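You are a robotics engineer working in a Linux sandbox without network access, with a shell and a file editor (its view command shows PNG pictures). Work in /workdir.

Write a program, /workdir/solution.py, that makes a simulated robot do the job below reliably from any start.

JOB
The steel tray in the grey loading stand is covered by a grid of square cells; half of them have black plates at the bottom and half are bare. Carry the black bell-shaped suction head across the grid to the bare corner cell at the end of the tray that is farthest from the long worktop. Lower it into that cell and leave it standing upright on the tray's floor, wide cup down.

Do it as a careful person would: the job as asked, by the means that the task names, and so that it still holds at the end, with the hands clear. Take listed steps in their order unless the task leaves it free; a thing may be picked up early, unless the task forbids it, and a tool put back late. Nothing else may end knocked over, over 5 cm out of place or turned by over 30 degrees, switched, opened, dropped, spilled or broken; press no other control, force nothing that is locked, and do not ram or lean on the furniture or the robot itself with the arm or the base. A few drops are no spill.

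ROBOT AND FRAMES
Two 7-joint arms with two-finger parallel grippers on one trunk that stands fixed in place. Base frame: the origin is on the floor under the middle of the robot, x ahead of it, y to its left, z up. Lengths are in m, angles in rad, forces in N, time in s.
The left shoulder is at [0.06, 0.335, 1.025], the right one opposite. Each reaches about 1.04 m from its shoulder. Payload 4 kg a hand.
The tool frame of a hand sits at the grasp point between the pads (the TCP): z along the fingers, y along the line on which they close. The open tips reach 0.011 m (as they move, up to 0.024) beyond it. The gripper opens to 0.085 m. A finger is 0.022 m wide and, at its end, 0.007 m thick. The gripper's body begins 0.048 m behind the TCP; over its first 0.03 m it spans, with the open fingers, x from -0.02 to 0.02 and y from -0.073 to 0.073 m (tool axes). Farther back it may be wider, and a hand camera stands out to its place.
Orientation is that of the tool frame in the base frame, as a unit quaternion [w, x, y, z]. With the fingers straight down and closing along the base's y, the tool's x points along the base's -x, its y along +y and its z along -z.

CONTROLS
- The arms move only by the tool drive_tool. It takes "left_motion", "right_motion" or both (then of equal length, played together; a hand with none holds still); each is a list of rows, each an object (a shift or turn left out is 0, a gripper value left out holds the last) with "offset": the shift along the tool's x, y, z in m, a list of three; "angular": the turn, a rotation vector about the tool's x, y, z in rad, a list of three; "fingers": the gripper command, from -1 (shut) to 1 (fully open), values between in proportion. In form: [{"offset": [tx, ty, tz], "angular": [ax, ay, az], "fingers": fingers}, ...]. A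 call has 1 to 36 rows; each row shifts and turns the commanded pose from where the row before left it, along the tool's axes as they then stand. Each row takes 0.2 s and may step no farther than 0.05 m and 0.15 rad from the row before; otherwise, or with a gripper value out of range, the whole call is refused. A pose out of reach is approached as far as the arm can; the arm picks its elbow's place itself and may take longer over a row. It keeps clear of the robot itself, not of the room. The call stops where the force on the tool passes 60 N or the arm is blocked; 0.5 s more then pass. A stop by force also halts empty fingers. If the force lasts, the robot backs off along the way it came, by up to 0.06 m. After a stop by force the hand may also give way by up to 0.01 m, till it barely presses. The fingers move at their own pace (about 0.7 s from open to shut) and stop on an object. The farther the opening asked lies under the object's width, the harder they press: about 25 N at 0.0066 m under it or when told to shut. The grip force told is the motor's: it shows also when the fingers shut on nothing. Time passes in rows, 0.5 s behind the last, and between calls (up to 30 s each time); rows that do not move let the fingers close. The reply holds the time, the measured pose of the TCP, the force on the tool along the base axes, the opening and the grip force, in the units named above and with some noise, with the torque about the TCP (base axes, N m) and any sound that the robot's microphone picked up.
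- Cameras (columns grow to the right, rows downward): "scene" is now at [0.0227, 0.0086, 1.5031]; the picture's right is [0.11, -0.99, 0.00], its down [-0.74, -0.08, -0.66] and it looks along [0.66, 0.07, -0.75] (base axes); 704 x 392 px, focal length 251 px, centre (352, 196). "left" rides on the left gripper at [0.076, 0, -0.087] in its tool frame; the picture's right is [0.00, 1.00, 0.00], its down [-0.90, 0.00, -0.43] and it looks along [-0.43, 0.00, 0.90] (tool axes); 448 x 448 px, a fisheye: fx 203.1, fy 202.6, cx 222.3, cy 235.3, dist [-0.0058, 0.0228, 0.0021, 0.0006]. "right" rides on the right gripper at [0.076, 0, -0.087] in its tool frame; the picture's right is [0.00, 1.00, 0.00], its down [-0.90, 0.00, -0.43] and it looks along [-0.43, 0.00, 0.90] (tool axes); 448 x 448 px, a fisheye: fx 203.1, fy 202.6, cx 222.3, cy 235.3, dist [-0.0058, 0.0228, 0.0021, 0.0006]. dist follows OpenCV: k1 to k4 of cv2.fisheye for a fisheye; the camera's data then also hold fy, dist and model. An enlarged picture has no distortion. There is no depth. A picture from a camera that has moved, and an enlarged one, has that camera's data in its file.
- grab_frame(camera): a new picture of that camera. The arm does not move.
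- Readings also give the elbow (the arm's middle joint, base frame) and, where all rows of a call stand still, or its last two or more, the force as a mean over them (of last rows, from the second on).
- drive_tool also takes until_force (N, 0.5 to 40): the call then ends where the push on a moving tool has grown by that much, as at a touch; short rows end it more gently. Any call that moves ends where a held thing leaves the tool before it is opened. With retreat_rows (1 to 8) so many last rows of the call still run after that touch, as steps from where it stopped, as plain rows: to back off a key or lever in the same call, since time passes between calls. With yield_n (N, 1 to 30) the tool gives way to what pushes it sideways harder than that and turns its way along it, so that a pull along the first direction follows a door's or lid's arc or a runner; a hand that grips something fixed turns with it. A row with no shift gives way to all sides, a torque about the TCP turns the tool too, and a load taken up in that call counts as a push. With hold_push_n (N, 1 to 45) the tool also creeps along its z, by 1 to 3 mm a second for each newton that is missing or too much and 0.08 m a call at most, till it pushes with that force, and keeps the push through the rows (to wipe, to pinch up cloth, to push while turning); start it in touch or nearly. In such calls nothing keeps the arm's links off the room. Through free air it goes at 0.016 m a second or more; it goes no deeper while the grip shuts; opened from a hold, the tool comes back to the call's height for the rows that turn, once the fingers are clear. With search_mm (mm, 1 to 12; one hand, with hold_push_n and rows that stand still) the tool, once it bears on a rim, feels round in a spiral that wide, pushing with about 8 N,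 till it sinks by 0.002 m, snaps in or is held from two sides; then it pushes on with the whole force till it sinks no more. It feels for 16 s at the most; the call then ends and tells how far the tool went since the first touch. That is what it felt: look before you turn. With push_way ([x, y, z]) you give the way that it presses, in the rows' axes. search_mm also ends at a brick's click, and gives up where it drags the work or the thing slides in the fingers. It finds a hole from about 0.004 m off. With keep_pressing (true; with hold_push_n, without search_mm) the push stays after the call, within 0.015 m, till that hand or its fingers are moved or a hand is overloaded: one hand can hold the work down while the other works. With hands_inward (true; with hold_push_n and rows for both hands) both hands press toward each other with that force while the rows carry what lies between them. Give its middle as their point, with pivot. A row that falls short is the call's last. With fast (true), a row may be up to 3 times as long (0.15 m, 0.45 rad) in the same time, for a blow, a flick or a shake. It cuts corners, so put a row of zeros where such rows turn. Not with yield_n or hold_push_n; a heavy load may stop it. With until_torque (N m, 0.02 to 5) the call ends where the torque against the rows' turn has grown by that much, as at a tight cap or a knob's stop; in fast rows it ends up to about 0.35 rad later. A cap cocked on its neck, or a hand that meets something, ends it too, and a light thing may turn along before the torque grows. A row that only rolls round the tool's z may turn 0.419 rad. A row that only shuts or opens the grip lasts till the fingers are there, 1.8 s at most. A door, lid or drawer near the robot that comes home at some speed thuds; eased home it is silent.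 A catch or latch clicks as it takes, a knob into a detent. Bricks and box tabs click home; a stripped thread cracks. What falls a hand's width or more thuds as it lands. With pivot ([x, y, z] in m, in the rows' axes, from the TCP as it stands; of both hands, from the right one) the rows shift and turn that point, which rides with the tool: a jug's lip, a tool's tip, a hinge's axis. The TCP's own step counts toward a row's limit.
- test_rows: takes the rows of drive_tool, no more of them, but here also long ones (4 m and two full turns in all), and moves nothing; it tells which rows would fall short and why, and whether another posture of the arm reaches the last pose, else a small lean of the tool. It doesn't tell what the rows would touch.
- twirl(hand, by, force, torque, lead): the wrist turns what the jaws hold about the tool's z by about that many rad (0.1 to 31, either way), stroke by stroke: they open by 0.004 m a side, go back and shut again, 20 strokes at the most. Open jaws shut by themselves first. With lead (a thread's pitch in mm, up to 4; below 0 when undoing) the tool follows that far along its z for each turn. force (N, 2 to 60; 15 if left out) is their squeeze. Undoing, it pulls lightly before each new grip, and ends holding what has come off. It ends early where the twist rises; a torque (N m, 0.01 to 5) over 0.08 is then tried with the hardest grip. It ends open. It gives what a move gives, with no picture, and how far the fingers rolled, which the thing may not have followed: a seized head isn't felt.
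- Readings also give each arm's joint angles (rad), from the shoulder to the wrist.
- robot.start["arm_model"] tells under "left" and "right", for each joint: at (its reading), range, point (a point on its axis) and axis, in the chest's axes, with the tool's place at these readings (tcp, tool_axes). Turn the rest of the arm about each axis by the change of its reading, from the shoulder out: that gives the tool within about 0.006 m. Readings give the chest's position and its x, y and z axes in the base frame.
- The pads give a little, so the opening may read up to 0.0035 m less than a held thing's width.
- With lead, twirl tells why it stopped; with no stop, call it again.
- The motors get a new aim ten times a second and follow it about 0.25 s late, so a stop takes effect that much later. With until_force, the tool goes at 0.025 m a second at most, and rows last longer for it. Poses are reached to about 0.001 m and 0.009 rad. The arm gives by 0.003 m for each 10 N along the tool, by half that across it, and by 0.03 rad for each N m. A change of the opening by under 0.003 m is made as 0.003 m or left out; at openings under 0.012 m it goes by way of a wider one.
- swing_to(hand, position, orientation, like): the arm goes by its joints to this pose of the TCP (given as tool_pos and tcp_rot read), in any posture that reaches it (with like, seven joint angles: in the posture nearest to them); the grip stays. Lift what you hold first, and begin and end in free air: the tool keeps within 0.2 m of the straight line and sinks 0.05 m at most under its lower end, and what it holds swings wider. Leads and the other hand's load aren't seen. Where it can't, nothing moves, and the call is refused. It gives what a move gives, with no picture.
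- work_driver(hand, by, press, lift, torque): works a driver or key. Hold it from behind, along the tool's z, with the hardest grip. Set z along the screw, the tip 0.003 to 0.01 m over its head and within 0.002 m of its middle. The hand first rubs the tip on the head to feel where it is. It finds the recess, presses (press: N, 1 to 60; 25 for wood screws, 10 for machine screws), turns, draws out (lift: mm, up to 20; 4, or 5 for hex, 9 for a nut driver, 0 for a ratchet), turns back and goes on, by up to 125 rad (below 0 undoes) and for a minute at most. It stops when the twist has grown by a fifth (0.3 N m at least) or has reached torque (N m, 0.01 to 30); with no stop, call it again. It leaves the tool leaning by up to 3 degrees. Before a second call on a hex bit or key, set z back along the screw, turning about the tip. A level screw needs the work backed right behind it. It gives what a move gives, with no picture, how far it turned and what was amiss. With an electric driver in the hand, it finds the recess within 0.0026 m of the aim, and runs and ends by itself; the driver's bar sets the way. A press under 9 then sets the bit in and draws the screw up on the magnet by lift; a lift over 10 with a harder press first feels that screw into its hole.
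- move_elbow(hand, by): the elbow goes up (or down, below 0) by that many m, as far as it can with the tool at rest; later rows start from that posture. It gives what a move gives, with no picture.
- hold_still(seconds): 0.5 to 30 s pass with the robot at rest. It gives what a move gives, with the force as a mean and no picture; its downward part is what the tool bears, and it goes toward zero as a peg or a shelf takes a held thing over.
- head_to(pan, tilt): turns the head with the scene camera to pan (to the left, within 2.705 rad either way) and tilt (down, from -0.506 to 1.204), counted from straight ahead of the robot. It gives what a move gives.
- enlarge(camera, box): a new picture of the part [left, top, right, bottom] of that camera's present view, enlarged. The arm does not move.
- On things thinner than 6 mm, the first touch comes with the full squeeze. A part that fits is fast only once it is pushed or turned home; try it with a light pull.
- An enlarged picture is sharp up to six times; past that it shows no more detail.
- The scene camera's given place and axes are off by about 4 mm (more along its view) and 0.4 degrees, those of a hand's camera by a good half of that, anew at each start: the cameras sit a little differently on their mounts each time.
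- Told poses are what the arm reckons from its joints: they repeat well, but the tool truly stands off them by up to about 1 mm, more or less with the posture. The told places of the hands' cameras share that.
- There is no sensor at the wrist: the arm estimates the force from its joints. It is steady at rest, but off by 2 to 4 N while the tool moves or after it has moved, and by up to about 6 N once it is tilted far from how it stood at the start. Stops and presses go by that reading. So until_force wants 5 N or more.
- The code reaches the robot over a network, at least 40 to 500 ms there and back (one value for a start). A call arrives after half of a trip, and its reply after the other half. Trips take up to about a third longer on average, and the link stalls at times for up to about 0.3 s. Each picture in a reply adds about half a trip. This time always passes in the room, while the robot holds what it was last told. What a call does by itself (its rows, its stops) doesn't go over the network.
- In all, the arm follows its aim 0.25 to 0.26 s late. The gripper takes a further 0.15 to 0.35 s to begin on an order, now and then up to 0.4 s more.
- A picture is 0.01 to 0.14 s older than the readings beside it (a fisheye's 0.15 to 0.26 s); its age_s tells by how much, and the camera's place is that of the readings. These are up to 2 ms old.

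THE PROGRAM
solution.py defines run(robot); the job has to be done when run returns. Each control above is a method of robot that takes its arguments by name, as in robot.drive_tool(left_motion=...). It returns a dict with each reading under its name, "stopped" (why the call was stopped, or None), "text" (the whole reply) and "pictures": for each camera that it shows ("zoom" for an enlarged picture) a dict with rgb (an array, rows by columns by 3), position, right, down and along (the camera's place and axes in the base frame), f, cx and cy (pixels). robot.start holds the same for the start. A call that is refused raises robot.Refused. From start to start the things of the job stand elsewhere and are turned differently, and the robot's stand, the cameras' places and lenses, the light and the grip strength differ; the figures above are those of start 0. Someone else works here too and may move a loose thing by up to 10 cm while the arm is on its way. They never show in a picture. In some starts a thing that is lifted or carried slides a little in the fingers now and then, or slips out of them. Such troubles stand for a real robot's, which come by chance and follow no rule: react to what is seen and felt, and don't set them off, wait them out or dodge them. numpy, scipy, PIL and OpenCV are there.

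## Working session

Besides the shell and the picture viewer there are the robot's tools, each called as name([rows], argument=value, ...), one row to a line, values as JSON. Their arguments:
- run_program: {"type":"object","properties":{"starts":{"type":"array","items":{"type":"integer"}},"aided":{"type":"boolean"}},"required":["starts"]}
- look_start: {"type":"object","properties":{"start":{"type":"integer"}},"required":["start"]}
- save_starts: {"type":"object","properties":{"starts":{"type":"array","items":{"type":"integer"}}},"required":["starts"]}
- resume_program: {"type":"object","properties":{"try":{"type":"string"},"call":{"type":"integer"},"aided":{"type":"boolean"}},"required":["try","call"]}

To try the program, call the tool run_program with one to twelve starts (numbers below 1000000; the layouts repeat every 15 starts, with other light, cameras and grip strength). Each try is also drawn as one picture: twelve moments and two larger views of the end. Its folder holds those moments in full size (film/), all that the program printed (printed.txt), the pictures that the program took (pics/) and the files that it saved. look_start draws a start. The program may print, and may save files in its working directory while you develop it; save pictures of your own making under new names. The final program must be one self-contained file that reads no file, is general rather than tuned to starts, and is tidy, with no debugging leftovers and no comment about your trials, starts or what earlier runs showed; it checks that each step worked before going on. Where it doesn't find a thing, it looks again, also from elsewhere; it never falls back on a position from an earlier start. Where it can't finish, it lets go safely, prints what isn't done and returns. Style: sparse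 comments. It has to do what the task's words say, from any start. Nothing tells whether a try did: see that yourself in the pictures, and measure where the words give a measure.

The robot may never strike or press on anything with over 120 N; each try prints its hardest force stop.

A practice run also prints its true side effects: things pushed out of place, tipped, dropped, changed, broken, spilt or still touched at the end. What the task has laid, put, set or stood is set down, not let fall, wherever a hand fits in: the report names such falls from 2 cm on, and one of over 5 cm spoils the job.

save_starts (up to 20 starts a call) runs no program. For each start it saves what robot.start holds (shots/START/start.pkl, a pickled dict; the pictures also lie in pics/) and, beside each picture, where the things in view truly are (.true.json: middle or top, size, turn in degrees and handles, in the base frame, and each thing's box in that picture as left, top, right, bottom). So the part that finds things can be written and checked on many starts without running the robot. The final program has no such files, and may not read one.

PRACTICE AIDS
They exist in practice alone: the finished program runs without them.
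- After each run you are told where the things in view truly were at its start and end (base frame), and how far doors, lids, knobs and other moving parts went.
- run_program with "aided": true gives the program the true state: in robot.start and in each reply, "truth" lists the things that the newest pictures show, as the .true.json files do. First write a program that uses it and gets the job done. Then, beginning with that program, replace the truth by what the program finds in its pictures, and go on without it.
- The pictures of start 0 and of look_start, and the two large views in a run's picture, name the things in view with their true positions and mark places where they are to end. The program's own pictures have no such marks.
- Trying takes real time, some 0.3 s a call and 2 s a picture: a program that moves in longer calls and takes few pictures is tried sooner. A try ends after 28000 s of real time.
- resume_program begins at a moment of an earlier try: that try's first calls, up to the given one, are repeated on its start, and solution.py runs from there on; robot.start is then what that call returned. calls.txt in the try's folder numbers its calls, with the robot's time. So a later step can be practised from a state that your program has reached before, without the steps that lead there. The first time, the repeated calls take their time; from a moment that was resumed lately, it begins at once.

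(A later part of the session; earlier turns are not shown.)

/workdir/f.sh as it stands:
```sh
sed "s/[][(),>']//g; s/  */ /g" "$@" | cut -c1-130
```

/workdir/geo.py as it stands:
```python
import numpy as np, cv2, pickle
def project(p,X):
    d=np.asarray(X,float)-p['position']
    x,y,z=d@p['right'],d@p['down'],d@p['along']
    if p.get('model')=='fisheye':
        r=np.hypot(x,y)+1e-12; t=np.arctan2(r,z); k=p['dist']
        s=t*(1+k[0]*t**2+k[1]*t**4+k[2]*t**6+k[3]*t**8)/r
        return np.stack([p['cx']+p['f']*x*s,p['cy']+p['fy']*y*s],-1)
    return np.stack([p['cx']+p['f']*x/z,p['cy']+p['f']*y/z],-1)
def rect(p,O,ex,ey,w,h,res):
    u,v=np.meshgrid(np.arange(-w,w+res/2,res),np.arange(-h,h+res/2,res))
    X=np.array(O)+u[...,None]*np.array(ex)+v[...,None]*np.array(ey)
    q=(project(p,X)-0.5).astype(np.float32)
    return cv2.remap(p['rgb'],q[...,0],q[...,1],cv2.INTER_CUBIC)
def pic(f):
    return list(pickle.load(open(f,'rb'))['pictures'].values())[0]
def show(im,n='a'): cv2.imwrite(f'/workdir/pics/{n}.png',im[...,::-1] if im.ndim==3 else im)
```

run_program(starts=[1,10,28,3,7], aided=true)

```text
start 1: the program ran to its end; ended at 113 s after 97 calls; force stops 0; side effects: none; picture: runs/010_start1/film.png
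truly, at the start (base frame, m): suction head middle [0.742, 0.293, 0.89], turned -102.0 degrees; first outer open grid cell top [0.764, -0.224, 0.795], turned 135.0 degrees; loading stand middle [0.782, -0.07, 0.43], turned 135.0 degrees; disc deburrer plug middle [0.321, 0.396, 0.912], turned 135.0 degrees; disc deburrer cord middle [0.357, 0.453, 0.896]; abrasive disc middle [0.245, 0.528, 0.961], turned to 0.0 degrees (shut 0.0, open 360.0); machined bush middle [0.49, 0.571, 0.902], turned 135.0 degrees; finished part carrier middle [0.467, 0.594, 0.876], turned 135.0 degrees; red-ringed short bush middle [0.444, 0.617, 0.902], turned 135.0 degrees
truly, at the end (base frame, m): suction head middle [0.764, -0.223, 0.825], turned -143.0 degrees; first outer open grid cell top [0.764, -0.224, 0.795], turned 135.0 degrees; loading stand middle [0.782, -0.07, 0.43], turned 135.0 degrees; vent button middle [0.764, -0.223, 0.857], slid to -0.0 (shut 0.0, open 0.003); black nest plate middle [0.697, -0.062, 0.8], turned 135.0 degrees; steel cell grid middle [0.813, -0.038, 0.817], turned 135.0 degrees; steel parts tray middle [0.814, -0.037, 0.812], turned 135.0 degrees; sliding carrier plate middle [0.832, -0.025, 0.826], slid to 0.0 (shut 0.0, open 0.24); black nest plate middle [0.837, 0.078, 0.8], turned 135.0 degrees; aluminium blank middle [1.149, -0.283, 0.903], turned 135.0 degrees; aluminium blank middle [1.197, -0.235, 0.903], turned 135.0 degrees; aluminium blank middle [1.195, -0.329, 0.903], turned 135.0 degrees
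truly, parts that move: abrasive disc turns from 0 (shut) to 360 (open) degrees: 0 at the start, 0 to 0 on the way, 0 at the end; vent button slides from 0 (shut) to 3 (open) mm: -0 at the start, -0 to -0 on the way, -0 at the end; sliding carrier plate slides from 0 (shut) to 240 (open) mm: 0 at the start, 0 to 0 on the way, 0 at the end

start 10: the program ran to its end; ended at 125 s after 97 calls; force stops 0; side effects: none; picture: runs/010_start10/film.png
truly, at the start (base frame, m): suction head middle [0.703, 0.284, 0.89], turned -96.0 degrees; first outer open grid cell top [0.728, -0.188, 0.795], turned 135.0 degrees; loading stand middle [0.746, -0.034, 0.43], turned 135.0 degrees; abrasive disc middle [0.21, 0.564, 0.961], turned to 0.0 degrees (shut 0.0, open 360.0); disc deburrer cord middle [0.321, 0.489, 0.896]; disc deburrer plug middle [0.286, 0.431, 0.912], turned 135.0 degrees; red-ringed short bush middle [0.408, 0.652, 0.902], turned 135.0 degrees; machined bush middle [0.454, 0.606, 0.902], turned 135.0 degrees; finished part carrier middle [0.431, 0.629, 0.876], turned 135.0 degrees; machined bush middle [0.456, 0.7, 0.902], turned 135.0 degrees; machined bush middle [0.502, 0.654, 0.902], turned 135.0 degrees; parts scale middle [0.339, 0.82, 0.879], turned 135.0 degrees; reject bin middle [0.057, 0.778, 0.915], turned 135.0 degrees; parts scale tare button middle [0.361, 0.92, 0.889], slid to -0.0 (shut 0.0, open 0.002); lid middle [0.219, 0.955, 0.933], turned 135.0 degrees; sample tin middle [0.219, 0.955, 0.9], turned 135.0 degrees
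truly, at the end (base frame, m): suction head middle [0.734, -0.185, 0.825], turned -141.0 degrees; loading stand middle [0.746, -0.034, 0.43], turned 135.0 degrees; vent button middle [0.734, -0.185, 0.857], slid to -0.0 (shut 0.0, open 0.003); black nest plate middle [0.662, -0.026, 0.8], turned 135.0 degrees; steel cell grid middle [0.777, -0.003, 0.817], turned 135.0 degrees; steel parts tray middle [0.778, -0.001, 0.812], turned 135.0 degrees; sliding carrier plate middle [0.796, 0.01, 0.826], slid to 0.0 (shut 0.0, open 0.24); black nest plate middle [0.801, 0.113, 0.8], turned 135.0 degrees; aluminium blank middle [1.114, -0.247, 0.903], turned 135.0 degrees; aluminium blank middle [1.161, -0.2, 0.903], turned 135.0 degrees; aluminium blank middle [1.16, -0.293, 0.903], turned 135.0 degrees
truly, parts that move: abrasive disc turns from 0 (shut) to 360 (open) degrees: 0 at the start, 0 to 0 on the way, 0 at the end; parts scale tare button slides from 0 (shut) to 2 (open) mm: -0 at the start, -0 to -0 on the way, -0 at the end; vent button slides from 0 (shut) to 3 (open) mm: -0 at the start, -0 to -0 on the way, -0 at the end; sliding carrier plate slides from 0 (shut) to 240 (open) mm: 0 at the start, 0 to 0 on the way, 0 at the end

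start 28: the program ran to its end; ended at 130 s after 109 calls; force stops 0; side effects: none; picture: runs/010_start28/film.png
truly, at the start (base frame, m): suction head middle [0.585, 0.202, 0.89], turned 70.0 degrees; first outer open grid cell top [0.764, -0.153, 0.795], turned 135.0 degrees; loading stand middle [0.782, 0.001, 0.43], turned 135.0 degrees; vent button middle [0.585, 0.202, 0.922], slid to -0.0 (shut 0.0, open 0.003); disc deburrer plug middle [0.321, 0.467, 0.912], turned 135.0 degrees; disc deburrer cord middle [0.357, 0.524, 0.896]; black nest plate middle [0.697, 0.009, 0.8], turned 135.0 degrees
truly, at the end (base frame, m): suction head middle [0.765, -0.153, 0.825], turned 5.0 degrees; first outer open grid cell top [0.764, -0.153, 0.795], turned 135.0 degrees; loading stand middle [0.782, 0.001, 0.43], turned 135.0 degrees; vent button middle [0.765, -0.153, 0.857], slid to -0.0 (shut 0.0, open 0.003); black nest plate middle [0.697, 0.009, 0.8], turned 135.0 degrees; steel cell grid middle [0.813, 0.033, 0.817], turned 135.0 degrees; steel parts tray middle [0.814, 0.034, 0.812], turned 135.0 degrees; sliding carrier plate middle [0.832, 0.045, 0.826], slid to 0.0 (shut 0.0, open 0.24); black nest plate middle [0.837, 0.148, 0.8], turned 135.0 degrees; aluminium blank middle [1.149, -0.212, 0.903], turned 135.0 degrees; aluminium blank middle [1.197, -0.164, 0.903], turned 135.0 degrees; aluminium blank middle [1.195, -0.258, 0.903], turned 135.0 degrees
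truly, parts that move: vent button slides from 0 (shut) to 3 (open) mm: -0 at the start, -0 to 2.1 on the way, -0 at the end; abrasive disc turns from 0 (shut) to 360 (open) degrees: 0 at the start, 0 to 0 on the way, 0 at the end; sliding carrier plate slides from 0 (shut) to 240 (open) mm: 0 at the start, 0 to 0 on the way, 0 at the end

start 3: the program ran to its end; ended at 149 s after 97 calls; force stops 1, the hardest at 68 N; side effects: none; picture: runs/010_start3/film.png
truly, at the start (base frame, m): suction head middle [0.518, 0.16, 0.89], turned -33.0 degrees; first outer open grid cell top [0.693, -0.153, 0.795], turned 135.0 degrees; loading stand middle [0.711, 0.001, 0.43], turned 135.0 degrees; disc deburrer plug middle [0.25, 0.467, 0.912], turned 135.0 degrees
truly, at the end (base frame, m): suction head middle [0.693, -0.059, 0.825], turned -171.0 degrees; first outer open grid cell top [0.694, -0.157, 0.795], turned 135.0 degrees; loading stand middle [0.711, 0.001, 0.43], turned 135.0 degrees; vent button middle [0.693, -0.059, 0.857], slid to -0.0 (shut 0.0, open 0.003); black nest plate middle [0.627, 0.005, 0.8], turned 135.0 degrees; steel cell grid middle [0.744, 0.029, 0.817], turned 135.0 degrees; steel parts tray middle [0.743, 0.03, 0.812], turned 135.0 degrees; sliding carrier plate middle [0.761, 0.046, 0.826], slid to 0.0005 (shut 0.0, open 0.24); black nest plate middle [0.766, 0.145, 0.8], turned 135.0 degrees; aluminium blank middle [1.078, -0.212, 0.903], turned 135.0 degrees; aluminium blank middle [1.126, -0.164, 0.903], turned 135.0 degrees; aluminium blank middle [1.124, -0.258, 0.903], turned 135.0 degrees
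truly, parts that move: abrasive disc turns from 0 (shut) to 360 (open) degrees: 0 at the start, 0 to 0 on the way, 0 at the end; vent button slides from 0 (shut) to 3 (open) mm: -0 at the start, -0 to -0 on the way, -0 at the end; sliding carrier plate slides from 0 (shut) to 240 (open) mm: 0 at the start, 0 to 0.5 on the way, 0.5 at the end

start 7: the program ran to its end; ended at 102 s after 97 calls; force stops 0; side effects: none; picture: runs/010_start7/film.png
truly, at the start (base frame, m): suction head middle [0.694, 0.261, 0.89], turned -38.0 degrees; first outer open grid cell top [0.728, -0.188, 0.795], turned 135.0 degrees; loading stand middle [0.746, -0.034, 0.43], turned 135.0 degrees; disc deburrer plug middle [0.286, 0.431, 0.912], turned 135.0 degrees; disc deburrer cord middle [0.321, 0.489, 0.896]; black nest plate middle [0.662, -0.026, 0.8], turned 135.0 degrees; abrasive disc middle [0.21, 0.564, 0.961], turned to 0.0 degrees (shut 0.0, open 360.0)
truly, at the end (base frame, m): suction head middle [0.729, -0.193, 0.825], turned -79.0 degrees; first outer open grid cell top [0.728, -0.188, 0.795], turned 135.0 degrees; loading stand middle [0.746, -0.034, 0.43], turned 135.0 degrees; vent button middle [0.729, -0.193, 0.857], slid to -0.0 (shut 0.0, open 0.003); black nest plate middle [0.662, -0.026, 0.8], turned 135.0 degrees; steel cell grid middle [0.777, -0.003, 0.817], turned 135.0 degrees; steel parts tray middle [0.778, -0.001, 0.812], turned 135.0 degrees; sliding carrier plate middle [0.796, 0.01, 0.826], slid to 0.0 (shut 0.0, open 0.24); black nest plate middle [0.801, 0.113, 0.8], turned 135.0 degrees; aluminium blank middle [1.114, -0.247, 0.903], turned 135.0 degrees; aluminium blank middle [1.161, -0.2, 0.903],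 turned 135.0 degrees; aluminium blank middle [1.16, -0.293, 0.903], turned 135.0 degrees
truly, parts that move: abrasive disc turns from 0 (shut) to 360 (open) degrees: 0 at the start, 0 to 0 on the way, 0 at the end; vent button slides from 0 (shut) to 3 (open) mm: -0 at the start, -0 to -0 on the way, -0 at the end; sliding carrier plate slides from 0 (shut) to 240 (open) mm: 0 at the start, 0 to 0 on the way, 0 at the end
```

```bash
cd /workdir/runs; for s in 1 10 28 3 7; do echo == $s; sh ../f.sh 010_start$s/log.txt | grep -v -E '^(swing|pre|left|over|shut)' | cut -c1-92 | grep -v "$([ $s = 3 -o $s = 7 ] && echo try || echo carry)"; done
```

```text
== 1
rise 30.2 z 0.898 tilt 0 1.1 0.5 -13.1 e -0.1 -0.6 0.1 F 0.0 0.3 -3.5 0.0556 4.2 -0.0 
stand 46.9 z 0.87 tilt 0 0.8 -0.3 -12.9 e 0. 0. 0. F -0.4 0.5 0.2 0.0556 34.9 -0.0 stopped i
rshut 69.0 z 0.87 tilt 0 5.2 1.1 -38.6 e -0.4 -0.3 0.2 F -1.3 -0.3 0.3 0.056 38.2 -0.0 
rlift 70.5 z 0.873 tilt 0 4.8 1.2 -38.9 e -0. -0.4 -0.5 F -1.2 -1.4 -1.6 0.056 38.4 -0.0 
try 2.1 -0.1 1.8 0.2 0.2 0 -2.1 -1.6 4.8
try -2.2 0.2 -1.6 0. -3.4 0 -1.7 -0.7 -0.7
try 0.1 1.8 0.4 1.6 0.4 0 -3.2 -2.0 4.6
try 0.2 -1.9 0.1 -1.7 0.5 0 -1.9 -2.5 5.1
try 1.4 -0.4 0.7 -0.8 -4.5 0 -2.3 -0.3 -0.1
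try -0.9 -0.1 -0.5 -0.1 -4.2 0 -1.6 -0.2 0.7
try -0.3 0.5 0.2 0.6 -4.5 0 -1.2 0.4 -0.9
try -0. -1.4 0.1 -1. 0.1 0 -2.2 0.4 6.4
try -0.2 0.2 0.1 -0.4 -5.2 0 -1.6 -0.1 -1.0
in 108.4 z 0.825 tilt 0 5.1 1.2 -39.1 e 0. 0. 0. F -1.1 0.3 0.6 0.056 38.5 -0.0 stopped in r
== 10
rise 29.4 z 0.898 tilt 0 0.6 -0.1 -13.4 e 0.4 0. 0.4 F -0.9 2.0 -2.7 0.0563 5.6 -0.0 
stand 49.9 z 0.87 tilt 0 0.8 -0.4 -13.6 e 0. 0. 0. F -1.0 2.9 -0.7 0.0563 37.3 -0.0 stopped 
rshut 76.1 z 0.87 tilt 0 4.2 1. -38.5 e 0.5 0. 0.1 F -0.9 -0.6 1.2 0.0563 40.0 -0.0 
rlift 78.1 z 0.874 tilt 0 3.5 0.9 -38.1 e 0.2 0.1 -0.3 F -0.4 0.4 -2.0 0.0563 40.4 -0.0 
try 2.5 -0. 2.7 -0. -0.4 0 -1.5 -0.7 4.7
try -1.6 0.4 -1.6 -0.1 -0.3 0 -0.1 -0.8 5.2
try 0.1 1.6 0.5 1.5 -0.4 0 -1.9 -0.2 5.6
try -0.2 -1.8 0.3 -1.5 -0.1 0 -1.4 -1.4 5.3
try 1.4 -0.7 1.4 0.3 -4.5 0 0.8 -0.1 -0.3
try -1. -0.3 -0.6 -0.1 -5.5 0 1.1 0.4 -0.5
try -0. 0.7 0.3 0.6 -4.8 0 -1.0 0.3 -0.7
try 0.2 -1.4 0.3 -1. -0.2 0 -1.4 0.0 6.0
try -0. 0.1 0.5 -0.3 -0.2 1 -1.5 -1.8 5.6
in 119.5 z 0.87 tilt 1 4. 0.9 -38.2 e 0. 0. 0. F -0.4 -0.2 0.1 0.0563 40.0 -0.0 stopped in r
== 28
rise 33.9 z 0.891 tilt 1 0.5 0.2 -16.7 e 0.4 0.2 -3.3 F 0.7 -3.1 -13.2 0.0563 5.1 -0.0 
STUCK
vent 41.5 z 0.89 tilt 0 6.7 2. -58.5 e 0.7 -0.2 1.8 F 1.6 -1.8 2.6 0.0 16.9 0.0021 
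rise 49.4 z 0.899 tilt 0 1.4 1.3 -12.9 e 0.5 0.1 0.9 F 1.5 -0.4 -2.3 0.0563 3.3 -0.0 
stand 65.3 z 0.87 tilt 0 0.9 -0.9 -13.1 e 0. 0. 0. F 1.1 -0.4 0.0 0.0563 24.4 -0.0 stopped i
rshut 87.6 z 0.87 tilt 0 5. 1.4 -39.1 e -0.3 -0.2 0.7 F 0.9 -2.5 3.5 0.056 26.9 -0.0 
rlift 89.7 z 0.874 tilt 0 5. 0.9 -39.4 e 0.7 0.3 1. F 0.5 -1.4 -1.1 0.056 27.0 -0.0 
try 1.4 0.3 2. 0.5 -3.3 0 0.3 0.6 -1.3
try -1.9 -0.1 -2.2 0.2 -4.2 0 -0.6 -0.3 0.6
try -0.1 1.9 0.4 1.9 0.5 0 -0.7 1.0 5.6
try 0.1 -1.4 -0.1 -1.4 0.6 0 0.9 0.1 3.6
try 1.1 -0.2 0.6 0.4 -4.2 0 -0.4 -0.1 -1.7
try -1. 0.4 -1.3 0.3 -4.6 0 1.4 -0.3 -0.9
try -0. 1.1 0.1 0.8 0.4 0 -2.0 1.1 5.5
try -0.4 -0.8 -0.6 -0.8 -4.8 0 0.5 0.2 -2.1
try -0.4 0.8 -0.7 0.5 0.4 0 -1.4 -0.7 5.3
in 126.6 z 0.825 tilt 0 4.4 1.7 -39.1 e 0. 0. 0. F 0.3 0.1 -0.5 0.056 27.2 -0.0 stopped in r
== 3
rise 40.2 z 0.899 tilt 0 0.6 1. -12.6 e 0.4 0.2 0.6 F 1.5 1.0 -3.7 0.056 2.4 -0.0 
carry 47.1 z 0.885 tilt 10 1.2 2.6 -29.1 e 0.5 0.7 0.7 F -1.1 2.1 -2.3 0.0556 19.4 -0.0 
carry 50.2 z 0.878 tilt 22 -2.3 7.3 -27.5 e 1.4 -1.3 12.1 F -4.3 1.6 11.9 0.0556 19.9 -0.0 
carry 53.9 z 0.878 tilt 66 -8.7 14.6 -15.4 e -0.2 -0.7 0. F 1.4 1.9 -3.1 0.0556 18.5 -0.0 
carry 57.1 z 0.878 tilt 66 -8.8 14. -15.9 e 0.6 0.5 0.5 F 0.0 3.5 -3.2 0.0556 18.8 -0.0 
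stand 60.2 z 0.877 tilt 68 -9.5 14. -15. e 0. 0. 0. F 0.4 1.9 -3.3 0.0556 18.9 -0.0 stopped 
rshut 87.4 z 0.825 tilt 0 4.5 1.7 -38.9 e 0.2 -0.4 0.5 F -1.6 -3.0 1.9 0.0563 20.9 -0.0 
rlift 89.9 z 0.825 tilt 0 4.8 1.8 -39.1 e -0.1 -0.5 -3.3 F -0.1 -2.0 -4.5 0.0563 20.6 -0.0 
in 141.5 z 0.825 tilt 0 13.5 56.2 -41.7 e 0. 0. 0. F -1.2 -1.9 0.5 0.0 16.8 -0.0 stopped in 
== 7
rise 29.1 z 0.899 tilt 0 1.4 -0.6 -12.1 e 0.6 0.5 0.1 F 0.7 -0.9 -3.9 0.0559 3.0 -0.0 
carry 33.5 z 0.902 tilt 0 1.6 -0.6 -12. e 0.4 -0.1 0.9 F 1.4 -1.5 -2.2 0.0559 19.3 -0.0 
carry 35.3 z 0.881 tilt 0 0.8 -0.7 -12.4 e 0.6 -0.3 0.3 F 0.5 -2.2 -1.5 0.0559 19.4 -0.0 
carry 37.7 z 0.881 tilt 0 1.1 -0.9 -12.6 e 0.3 -0.2 0.5 F 0.1 -0.9 -1.8 0.0559 19.3 -0.0 
carry 40.6 z 0.879 tilt 3 -0.4 -1.9 -14.1 e -0.2 0.8 0. F 0.0 -0.7 -1.6 0.0559 19.0 -0.0 
stand 42.9 z 0.871 tilt 3 -0.1 -0.7 -14. e 0. 0. 0. F 0.8 -1.6 0.2 0.0559 18.9 -0.0 stopped 
rshut 64.5 z 0.87 tilt 0 3.8 1.5 -38.9 e -0.1 -0.5 0.5 F 0.2 1.2 3.6 0.0559 20.4 -0.0 
rlift 65.8 z 0.872 tilt 0 4. 1.3 -39.2 e -0.3 -0.3 -1.2 F 1.1 1.4 -1.9 0.0559 20.8 -0.0 
in 98.3 z 0.869 tilt 8 1. -0.5 -38.8 e 0. 0. 0. F 2.2 1.0 1.9 0.0559 20.5 -0.0 stopped in ro
```

```bash
cd /workdir; cat > t.py <<'E'
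from geo import *
rows=[]
for s in (1,10,28):
    rows.append(np.hstack([pic(f'runs/010_start{s}/{n}.pkl')['rgb'] for n in ('r4_w','r4','l4')]))
show(np.vstack(rows))
for n in ('r4_w','r4','r4b','l4','c3','scz'): print(n,{k:v for k,v in pic(f'runs/010_start1/{n}.pkl').items() if k in('f','cx','cy','position')})
E
python3 t.py
```

```text
r4_w {'position': array([ 0.8108, -0.2161,  1.016 ]), 'f': 203.1, 'cx': 222.3, 'cy': 235.3}
r4 {'position': array([ 0.8109, -0.2161,  1.0159]), 'f': 519.6, 'cx': 228.2, 'cy': 117.2}
r4b {'position': array([ 0.8108, -0.2161,  1.0154]), 'f': 303.2, 'cx': 227.2, 'cy': 143.8}
l4 {'position': array([ 0.6384, -0.0266,  1.1059]), 'f': 752.5, 'cx': 82.1, 'cy': 490.0}
c3 {'position': array([ 0.7637, -0.1768,  1.0093]), 'f': 493.6, 'cx': 231.5, 'cy': 52.3}
scz {'position': array([ 2.5500e-02, -1.0000e-04,  1.5068e+00]), 'f': 625.4, 'cx': 352.0, 'cy': 172.0}
```

View /workdir/pics/a.png

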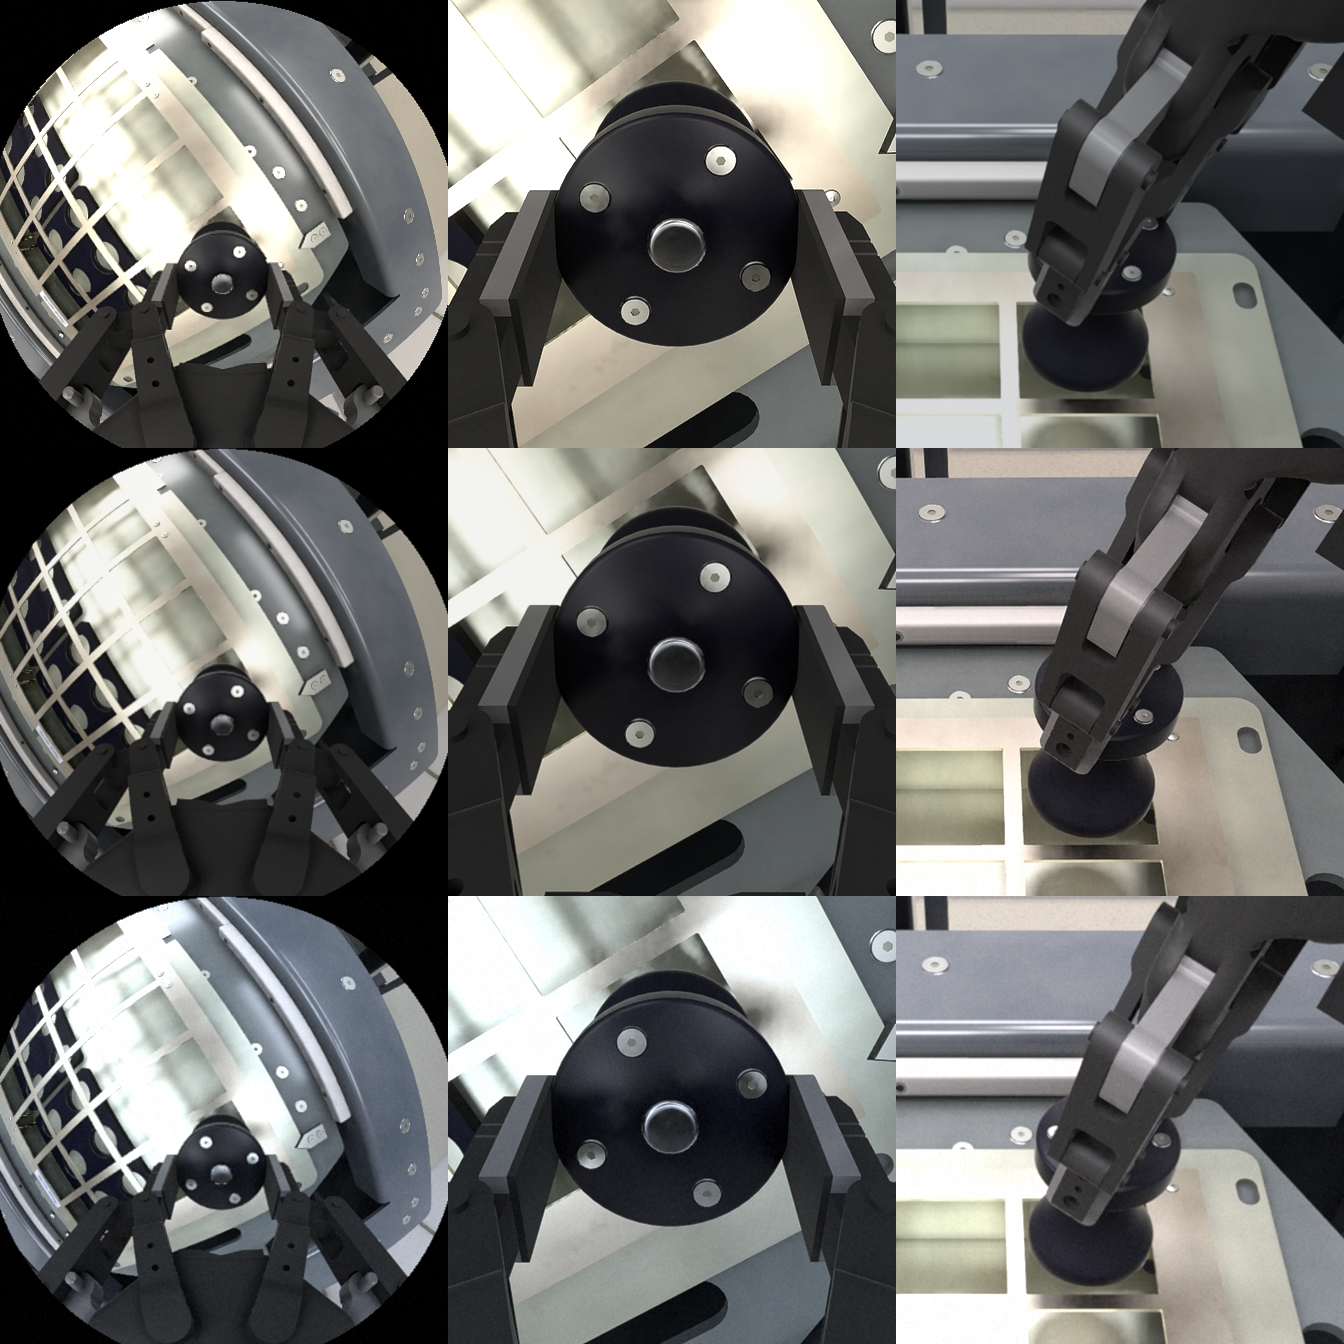

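```bash
mkdir -p /workdir/src; cd /workdir; cat > src/a_vision.py <<'E'
"""Carry the suction head across the cell grid and stand it in the bare corner cell."""
from collections import namedtuple

import cv2
import numpy as np
from scipy.ndimage import gaussian_filter1d, map_coordinates
from scipy.spatial.transform import Rotation

UP = np.array([0.0, 0.0, 1.0])
HANDS = ("left", "right")

# Loading stand and grid; pairs are (along the tray, across it).
STAND_Z, GRID_Z, PLATE_Z, FLOOR_Z, WORKTOP_Z = 0.860, 0.840, 0.805, 0.795, 0.870
CELLS = np.array([6, 4])
PITCH = np.array([0.066, 0.065])
OPENING = np.array([0.058, 0.057])
FRAME = np.array([0.448, 0.290])

# Suction head: radius over height, counted from its middle towards the flange.
HALF_HEIGHT, RADIUS, FLANGE_MID, BUTTON_TOP = 0.030, 0.0283, 0.024, 0.035
PROFILE = np.array([(-0.030, 0.0280), (-0.024, 0.0280), (-0.016, 0.0235), (-0.008, 0.0195),
                    (0.000, 0.0165), (0.008, 0.0150), (0.0179, 0.0140), (0.018, RADIUS), (0.030, RADIUS)])

Head = namedtuple("Head", "centre axis score")


class GiveUp(Exception):
    pass


def unit(v):
    return v / np.linalg.norm(v, axis=-1, keepdims=True)


def heading(angle):
    return np.stack([np.cos(angle), np.sin(angle), np.zeros_like(angle)], -1)


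def azimuth(v):
    return np.arctan2(v[1], v[0])


def turn(rotvec):
    return Rotation.from_rotvec(rotvec).as_matrix()


def tilt_of(axis):
    return np.degrees(np.arccos(np.clip(axis[2], -1, 1)))


def lattice(*axes):
    return np.stack(np.meshgrid(*axes, indexing="ij"), -1).reshape(-1, len(axes))


def span(half, step):
    return np.arange(-round(half / step), round(half / step) + 1) * step


def robust_step(jacobian, residual, weight, scale, prior, prior_residual):
    """One Gauss-Newton step that down-weights residuals beyond scale."""
    step = np.zeros(jacobian.shape[1])
    for widen in (3, 2, 1, 1, 1):
        miss = (residual - jacobian @ step) / (scale * widen)
        weighted = jacobian.T * weight / (1 + miss ** 2) ** 2 / scale ** 2
        step = np.linalg.solve(weighted @ jacobian + np.diag(prior ** -2),
                               weighted @ residual + prior_residual / prior ** 2)
    return step


class View:
    """A picture with its camera."""

    def __init__(self, picture, grippers=()):
        self.lens = picture
        self.position = np.array(picture["position"], float)
        self.axes = unit(np.array([picture[k] for k in ("right", "down", "along")], float))
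        self.grey = np.asarray(picture["rgb"], np.float32).mean(2)
        self.soft = cv2.GaussianBlur(self.grey, (0, 0), 0.8)
        self.clear = np.ones(self.grey.shape, np.uint8)
        if "dist" in picture:
            rows, cols = np.indices(self.grey.shape)
            self.clear[np.hypot(cols - picture["cx"], rows - picture["cy"]) > 1.1 * picture["f"]] = 0
        for part in grippers:
            ahead = part[unit(part - self.position) @ self.axes[2] > 0.3]
            if len(ahead) > 2:
                cv2.fillConvexPoly(self.clear, cv2.convexHull(self.project(ahead).astype(np.int32)), 0)

    def project(self, points):
        local = (points - self.position) @ self.axes.T
        lens = self.lens
        if "dist" in lens:
            off_axis = np.hypot(local[..., 0], local[..., 1]) + 1e-12
            angle = np.arctan2(off_axis, local[..., 2])
            scale = angle * np.polyval([*lens["dist"][::-1], 1], angle ** 2) / off_axis
        else:
            scale = 1 / np.maximum(local[..., 2], 1e-6)
        return local[..., :2] * scale[..., None] * [lens["f"], lens.get("fy", lens["f"])] + [lens["cx"], lens["cy"]]

    def sample(self, points):
        """Brightness at the points, and whether they are in view."""
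        pixels = self.project(points) - 0.5
        at = [pixels[..., 1], pixels[..., 0]]
        return map_coordinates(self.soft, at, order=1), map_coordinates(self.clear, at, order=0) > 0

    def edges(self, points, normals, reach, dark_inside=False):
        """Distance along each normal to the strongest edge, and a weight from 0 to 1."""
        steps = np.linspace(-reach, reach, 33)
        values, seen = self.sample(points[:, None] + steps[:, None] * normals[:, None])
        slope = gaussian_filter1d(values, 1.0, axis=1, order=1, mode="nearest")
        if dark_inside:
            best = (slope / (np.maximum.accumulate(values, 1) + 60)).argmax(1)
        else:
            slope = abs(slope)
            best = slope.argmax(1)
        rows, k = np.arange(len(points)), np.clip(best, 2, 30)
        before, peak, after = (slope[rows, k + i] for i in (-1, 0, 1))
        between = np.clip(0.5 * (before - after) / np.minimum(before - 2 * peak + after, -1e-6), -1, 1)
        contrast = np.ptp(values, axis=1) * (peak > 0)
        return steps[k] + between * reach / 16, np.clip((contrast - 6) / 25, 0, 1) * seen.all(1) * (best == k)

    def shift(self, offset, rotvec, about):
        self.position = about + turn(rotvec) @ (self.position - about) + offset
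        self.axes = self.axes @ turn(rotvec).T


def cell_offset(index):
    return (np.asarray(index) - (CELLS - 1) / 2) * PITCH


def cell_edges(count):
    """Points on the edges of all openings, with normals pointing into the bars."""
    centres = cell_offset(lattice(*map(range, CELLS)))
    points, normals = [], []
    for normal in np.array([(1, 0), (-1, 0), (0, 1), (0, -1)]):
        for along in np.linspace(-0.8, 0.8, count):
            points.append(centres + (normal + along * normal[::-1]) * OPENING / 2)
            normals.append(np.tile(normal, (len(centres), 1)))
    return np.vstack(points), np.vstack(normals)


class Grid:
    """Where the cell grid lies."""

    def __init__(self, centre, yaw):
        self.centre, self.yaw = np.array([centre[0], centre[1], GRID_Z]), yaw
        self.axes = heading(np.array([yaw, yaw + np.pi / 2]))

    def point(self, offset, z=GRID_Z):
        return self.centre + np.asarray(offset) @ self.axes + (z - GRID_Z) * UP

    def cell(self, index, z=GRID_Z):
        return self.point(cell_offset(index), z)

    def offset(self, point):
        return (point - self.centre) @ self.axes.T

    def index(self, point):
        return self.offset(point) / PITCH + (CELLS - 1) / 2


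def match_grid(view, around, reach, yaws, step=0.002):
    """Best match of the pattern of cell edges, and its score."""
    points, normals = cell_edges(30)
    half = np.round(FRAME / 2 / step).astype(int)
    pattern = np.zeros(2 * half + 1, np.float32)
    pattern[tuple((np.round(points / step).astype(int) + half).T)] = abs(normals) @ [1, -1]
    pattern = cv2.GaussianBlur(pattern, (0, 0), 0.5) / abs(pattern).sum()
    along, across = (span(h * step + reach, step) for h in half)
    offsets = lattice(along, across).reshape(len(along), len(across), 2)
    matches = []
    for yaw in yaws:
        trial = Grid(around, yaw)
        flat, seen = view.sample(trial.point(offsets))
        da, db = (g ** 2 for g in np.gradient(flat))
        direction = (da - db) / (da + db + 9) * cv2.erode(seen.astype(np.uint8), None)
        scores = cv2.matchTemplate(direction.astype(np.float32), pattern, cv2.TM_CCORR)
        corner = np.unravel_index(scores.argmax(), scores.shape)
        matches.append((Grid(trial.point(offsets[tuple(corner + half)]), yaw), scores.max()))
    return max(matches, key=lambda match: match[1])


def register(view, grid, reaches=(0.004, 0.003, 0.002, 0.002)):
    """Correct the view's camera so that it sees the cell edges where the grid has them."""
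    seen_at, _ = match_grid(view, grid.centre, 0.016, [grid.yaw])
    view.shift(grid.centre - seen_at.centre, np.zeros(3), grid.centre)
    points, normals = cell_edges(9)
    points, normals = grid.point(points), normals @ grid.axes
    jacobian = np.hstack([normals, np.cross(points - grid.centre, normals)])
    total = np.zeros(6)
    for reach in reaches:
        found, weight = view.edges(points, normals, reach)
        step = robust_step(jacobian, found, weight, reach / 4, np.array([0.003] * 3 + [0.004] * 3), -total)
        view.shift(-step[:3], -step[3:], grid.centre)
        total += step
    return (weight * (abs(found) < 0.001)).sum()


def inside_head(points, axis):
    height = points @ axis
    radius = np.interp(height, *PROFILE.T, left=0, right=0)
    return (points ** 2).sum(-1) - height ** 2 < radius ** 2 - 1e-9


def outline(eye, axis):
    """Points and outward normals of the head's outline as seen from eye, both from its middle."""
    eye_height = eye @ axis
    out = unit(eye - eye_height * axis + 1e-7 * np.cross(axis, [0.6, 0.8, 0.1]))
    side, eye_radius = np.cross(axis, out), eye @ out
    samples = []
    for ring, low, high in ((0, -1.571, 0), (1, 0, 0.5), (-2, -1.571, 0), (-1, 0, 1.571)):
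        height, radius = PROFILE[ring]
        around = np.linspace(-np.pi, np.pi, 48, endpoint=False)
        slant = np.arctan((eye_radius * np.cos(around) - radius) / (height - eye_height + 1e-9))
        samples += [(height, radius, a, s) for a, s in zip(around, slant) if low <= s <= high]
    for height in np.arange(-0.028, 0.03, 0.0035):
        below, radius, above = np.interp(height + span(1e-4, 1e-4), *PROFILE.T)
        slant = np.arctan((below - above) / 2e-4)
        cosine = (radius + np.tan(slant) * (height - eye_height)) / max(eye_radius, 1e-9)
        if abs(cosine) < 1:
            samples += [(height, radius, way * np.arccos(cosine), slant) for way in (1, -1)]
    height, radius, around, slant = np.array(samples).T[:, :, None]
    radial = np.cos(around) * out + np.sin(around) * side
    points, normals = height * axis + radius * radial, np.cos(slant) * radial + np.sin(slant) * axis
    rays = (points + 0.0007 * normals)[:, None] + span(0.07, 0.002)[:, None] * unit(points - eye)[:, None]
    free = ~inside_head(rays, axis).any(1)
    return points[free], normals[free]
E
cat > cal.py <<'E'
import sys; sys.path.insert(0,'src')
import a_vision as A, pickle, glob
from a_vision import *
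from geo import show
np.set_printoptions(precision=2,suppress=True,linewidth=200)
def load(f):
    d=pickle.load(open(f,'rb')); return d,list(d['pictures'].values())[0],{t['name']:t for t in d.get('truth',[])}
def truegrid(T):
    G=np.array(T['loading stand']['centre']); k=0.05/2**.5
    return Grid(np.array([0.8127,0.0329])+k*np.round((G[:2]-[0.782,0.001])/k),np.pi/4)
E
cat > t.py <<'E'
from cal import *
import time
for s in (1,10,28):
    d,p,T=load(f'runs/010_start{s}/scz.pkl'); g=truegrid(T); t=time.time()
    m,sc=match_grid(View(p),np.array([0.75,0,0.84]),0.25,np.radians(np.arange(0,180,2)))
    print(s,1e3*(m.centre-g.centre),np.degrees(m.yaw),sc,time.time()-t)
    for n in ('scz','a1_w','c1_w','c3_w','s1_w','s1','r1_w','r1','r4_w','r4b','l4_w','l4'):
        d,p,T=load(f'runs/010_start{s}/{n}.pkl'); v=View(p); q=register(v,g)
        pts,nr=cell_edges(9); P=g.point(pts); N=nr@g.axes
        f,w=v.edges(P,N,0.002); far=((P-v.position)*N).sum(1)>0
        st=[np.median(f[(w>.5)&(abs(nr[:,a])>0)&(far==b)])*1e3 for a in (0,1) for b in (0,1)]
        print('  ',n,round(q),1e3*(View(p).axes@(v.position-p['position'])),np.degrees(Rotation.from_matrix(v.axes@View(p).axes.T).as_rotvec()),'near/far U,V',np.array(st))
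E
python3 t.py 2>&1 | grep -v -i -E "warn|return|ret ="
```

```text
1 [1.75 2.74 0.  ] 44.0 0.773612 2.374227523803711
   scz 524 [ 3.27  1.64 -1.6 ] [0.   0.02 0.02] near/far U,V [-0.26 -0.52 -0.04 -0.26]
   a1_w 255 [ 2.32 -2.48  0.72] [0.   0.01 0.02] near/far U,V [-0.8  -0.86 -0.32 -1.59]
   c1_w 372 [ 0.92 -1.7   0.5 ] [-0.    0.01  0.04] near/far U,V [-0.08 -0.96 -0.05 -0.43]
   c3_w 160 [ 0.32 -0.88  0.26] [-0.    0.06  0.22] near/far U,V [-0.03  0.05 -0.37 -0.33]
   s1_w 250 [ 0.1  -1.63  0.48] [-0.    0.03  0.1 ] near/far U,V [-0.1  -0.69 -0.45 -0.32]
   s1 83 [ 1.48 -1.67  0.49] [-0.    0.02  0.07] near/far U,V [-0.08  1.25 -0.15  0.02]
   r1_w 486 [ 1.75 -3.9  -0.78] [-0.   -0.01  0.07] near/far U,V [-0.83 -0.14 -0.82  0.56]
   r1 107 [ 1.06 -3.74 -0.74] [-0.   -0.02  0.08] near/far U,V [-0.22  0.12 -1.01  0.4 ]
   r4_w 246 [ 3.15 -4.32 -0.89] [ 0.   -0.05  0.24] near/far U,V [-0.92  0.23 -0.09 -0.51]
   r4b 86 [ 1.22 -3.8  -0.78] [ 0.   -0.01  0.06] near/far U,V [-0.27  0.01  0.6   0.04]
   l4_w 392 [ 1.16 -1.81  1.03] [-0.    0.02  0.04] near/far U,V [-0.08 -0.76 -0.17 -0.64]
   l4 51 [ 1.31 -2.26  1.29] [-0.    0.    0.01] near/far U,V [-0.01  0.79  0.07 -0.85]
10 [ 0.84 -3.69  0.  ] 44.0 0.7636793 2.320861339569092
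   scz 434 [-4.64  0.93 -0.91] [-0.    0.01  0.01] near/far U,V [-0.19 -0.99 -0.22 -0.35]
   a1_w 319 [-2.63 -0.71  0.21] [ 0.   -0.03 -0.1 ] near/far U,V [-0.5  -0.67 -0.5  -0.53]
   c1_w 407 [-2.34 -1.37  0.41] [-0.   -0.03 -0.09] near/far U,V [-0.44 -0.3  -0.17  0.04]
   c3_w 191 [-1.89 -0.63  0.19] [-0.   -0.05 -0.16] near/far U,V [-0.09 -0.18 -0.33  0.04]
   s1_w 284 [-2.52 -0.71  0.21] [-0.   -0.02 -0.06] near/far U,V [-0.34 -0.28 -0.4   0.06]
   s1 89 [-1.93 -0.95  0.28] [-0.   -0.03 -0.11] near/far U,V [-0.05  1.22 -0.08 -0.08]
   r1_w 564 [0.02 2.01 0.41] [ 0.    0.02 -0.07] near/far U,V [-0.55 -0.29 -0.62  0.13]
   r1 112 [-0.33  2.2   0.45] [ 0.    0.02 -0.11] near/far U,V [-0.2   1.76 -0.79  0.38]
   r4_w 353 [-0.04  2.89  0.59] [ 0.    0.03 -0.15] near/far U,V [-0.26 -0.29 -1.08  0.12]
   r4b 98 [0.86 1.89 0.39] [ 0.    0.01 -0.04] near/far U,V [-0.38  0.05 -0.44  0.07]
   l4_w 436 [-2.4  -1.12  0.65] [-0.   -0.06 -0.1 ] near/far U,V [-0.28 -0.65 -0.06 -0.11]
   l4 49 [-1.93 -0.74  0.43] [-0.   -0.01 -0.03] near/far U,V [-0.08  0.03 -0.02 -0.09]
28 [-1.38 -4.27  0.  ] 44.0 0.7479508 2.023653984069824
   scz 417 [-2.78 -1.06  1.04] [-0.    0.03  0.03] near/far U,V [-0.4  -0.87 -0.12 -0.4 ]
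   a1_w 160 [ 1.19 -0.96  0.29] [-0.    0.02  0.08] near/far U,V [-0.36 -1.61 -1.23 -1.6 ]
   c1_w 196 [-5.19 -0.99  0.29] [-0.    0.03  0.12] near/far U,V [-0.22 -0.79  0.43 -1.56]
   c3_w 79 [-5.94 -1.19  0.35] [-0.    0.04  0.15] near/far U,V [ 0.35 -0.58  0.3  -0.89]
   s1_w 142 [-4.82  1.11 -0.34] [ 0.   -0.07 -0.22] near/far U,V [-0.18 -1.55 -0.29 -1.52]
   s1 89 [-2.67  0.55 -0.17] [ 0.   -0.01 -0.02] near/far U,V [ 0.32 -0.28  0.13 -1.31]
   r1_w 498 [ 1.29 -2.11 -0.43] [-0.   -0.    0.01] near/far U,V [-0.02 -1.26 -0.52 -0.5 ]
   r1 137 [ 0.88 -2.23 -0.46] [-0.   -0.03  0.14] near/far U,V [ 0.11 -0.11 -0.14 -0.33]
   r4_w 272 [ 0.8  -2.56 -0.53] [-0.   -0.03  0.13] near/far U,V [ 0.18 -0.8  -0.05 -0.91]
   r4b 103 [ 1.38 -1.76 -0.36] [-0. -0.  0.] near/far U,V [-0.02 -0.26 -0.15  0.07]
   l4_w 226 [-3.14 -0.41  0.22] [ 0.   -0.03 -0.05] near/far U,V [ 0.2  -1.48 -0.91 -0.8 ]
   l4 53 [-1.66 -1.66  0.93] [-0.    0.04  0.08] near/far U,V [-0.03  0.02 -0.07 -0.79]
```

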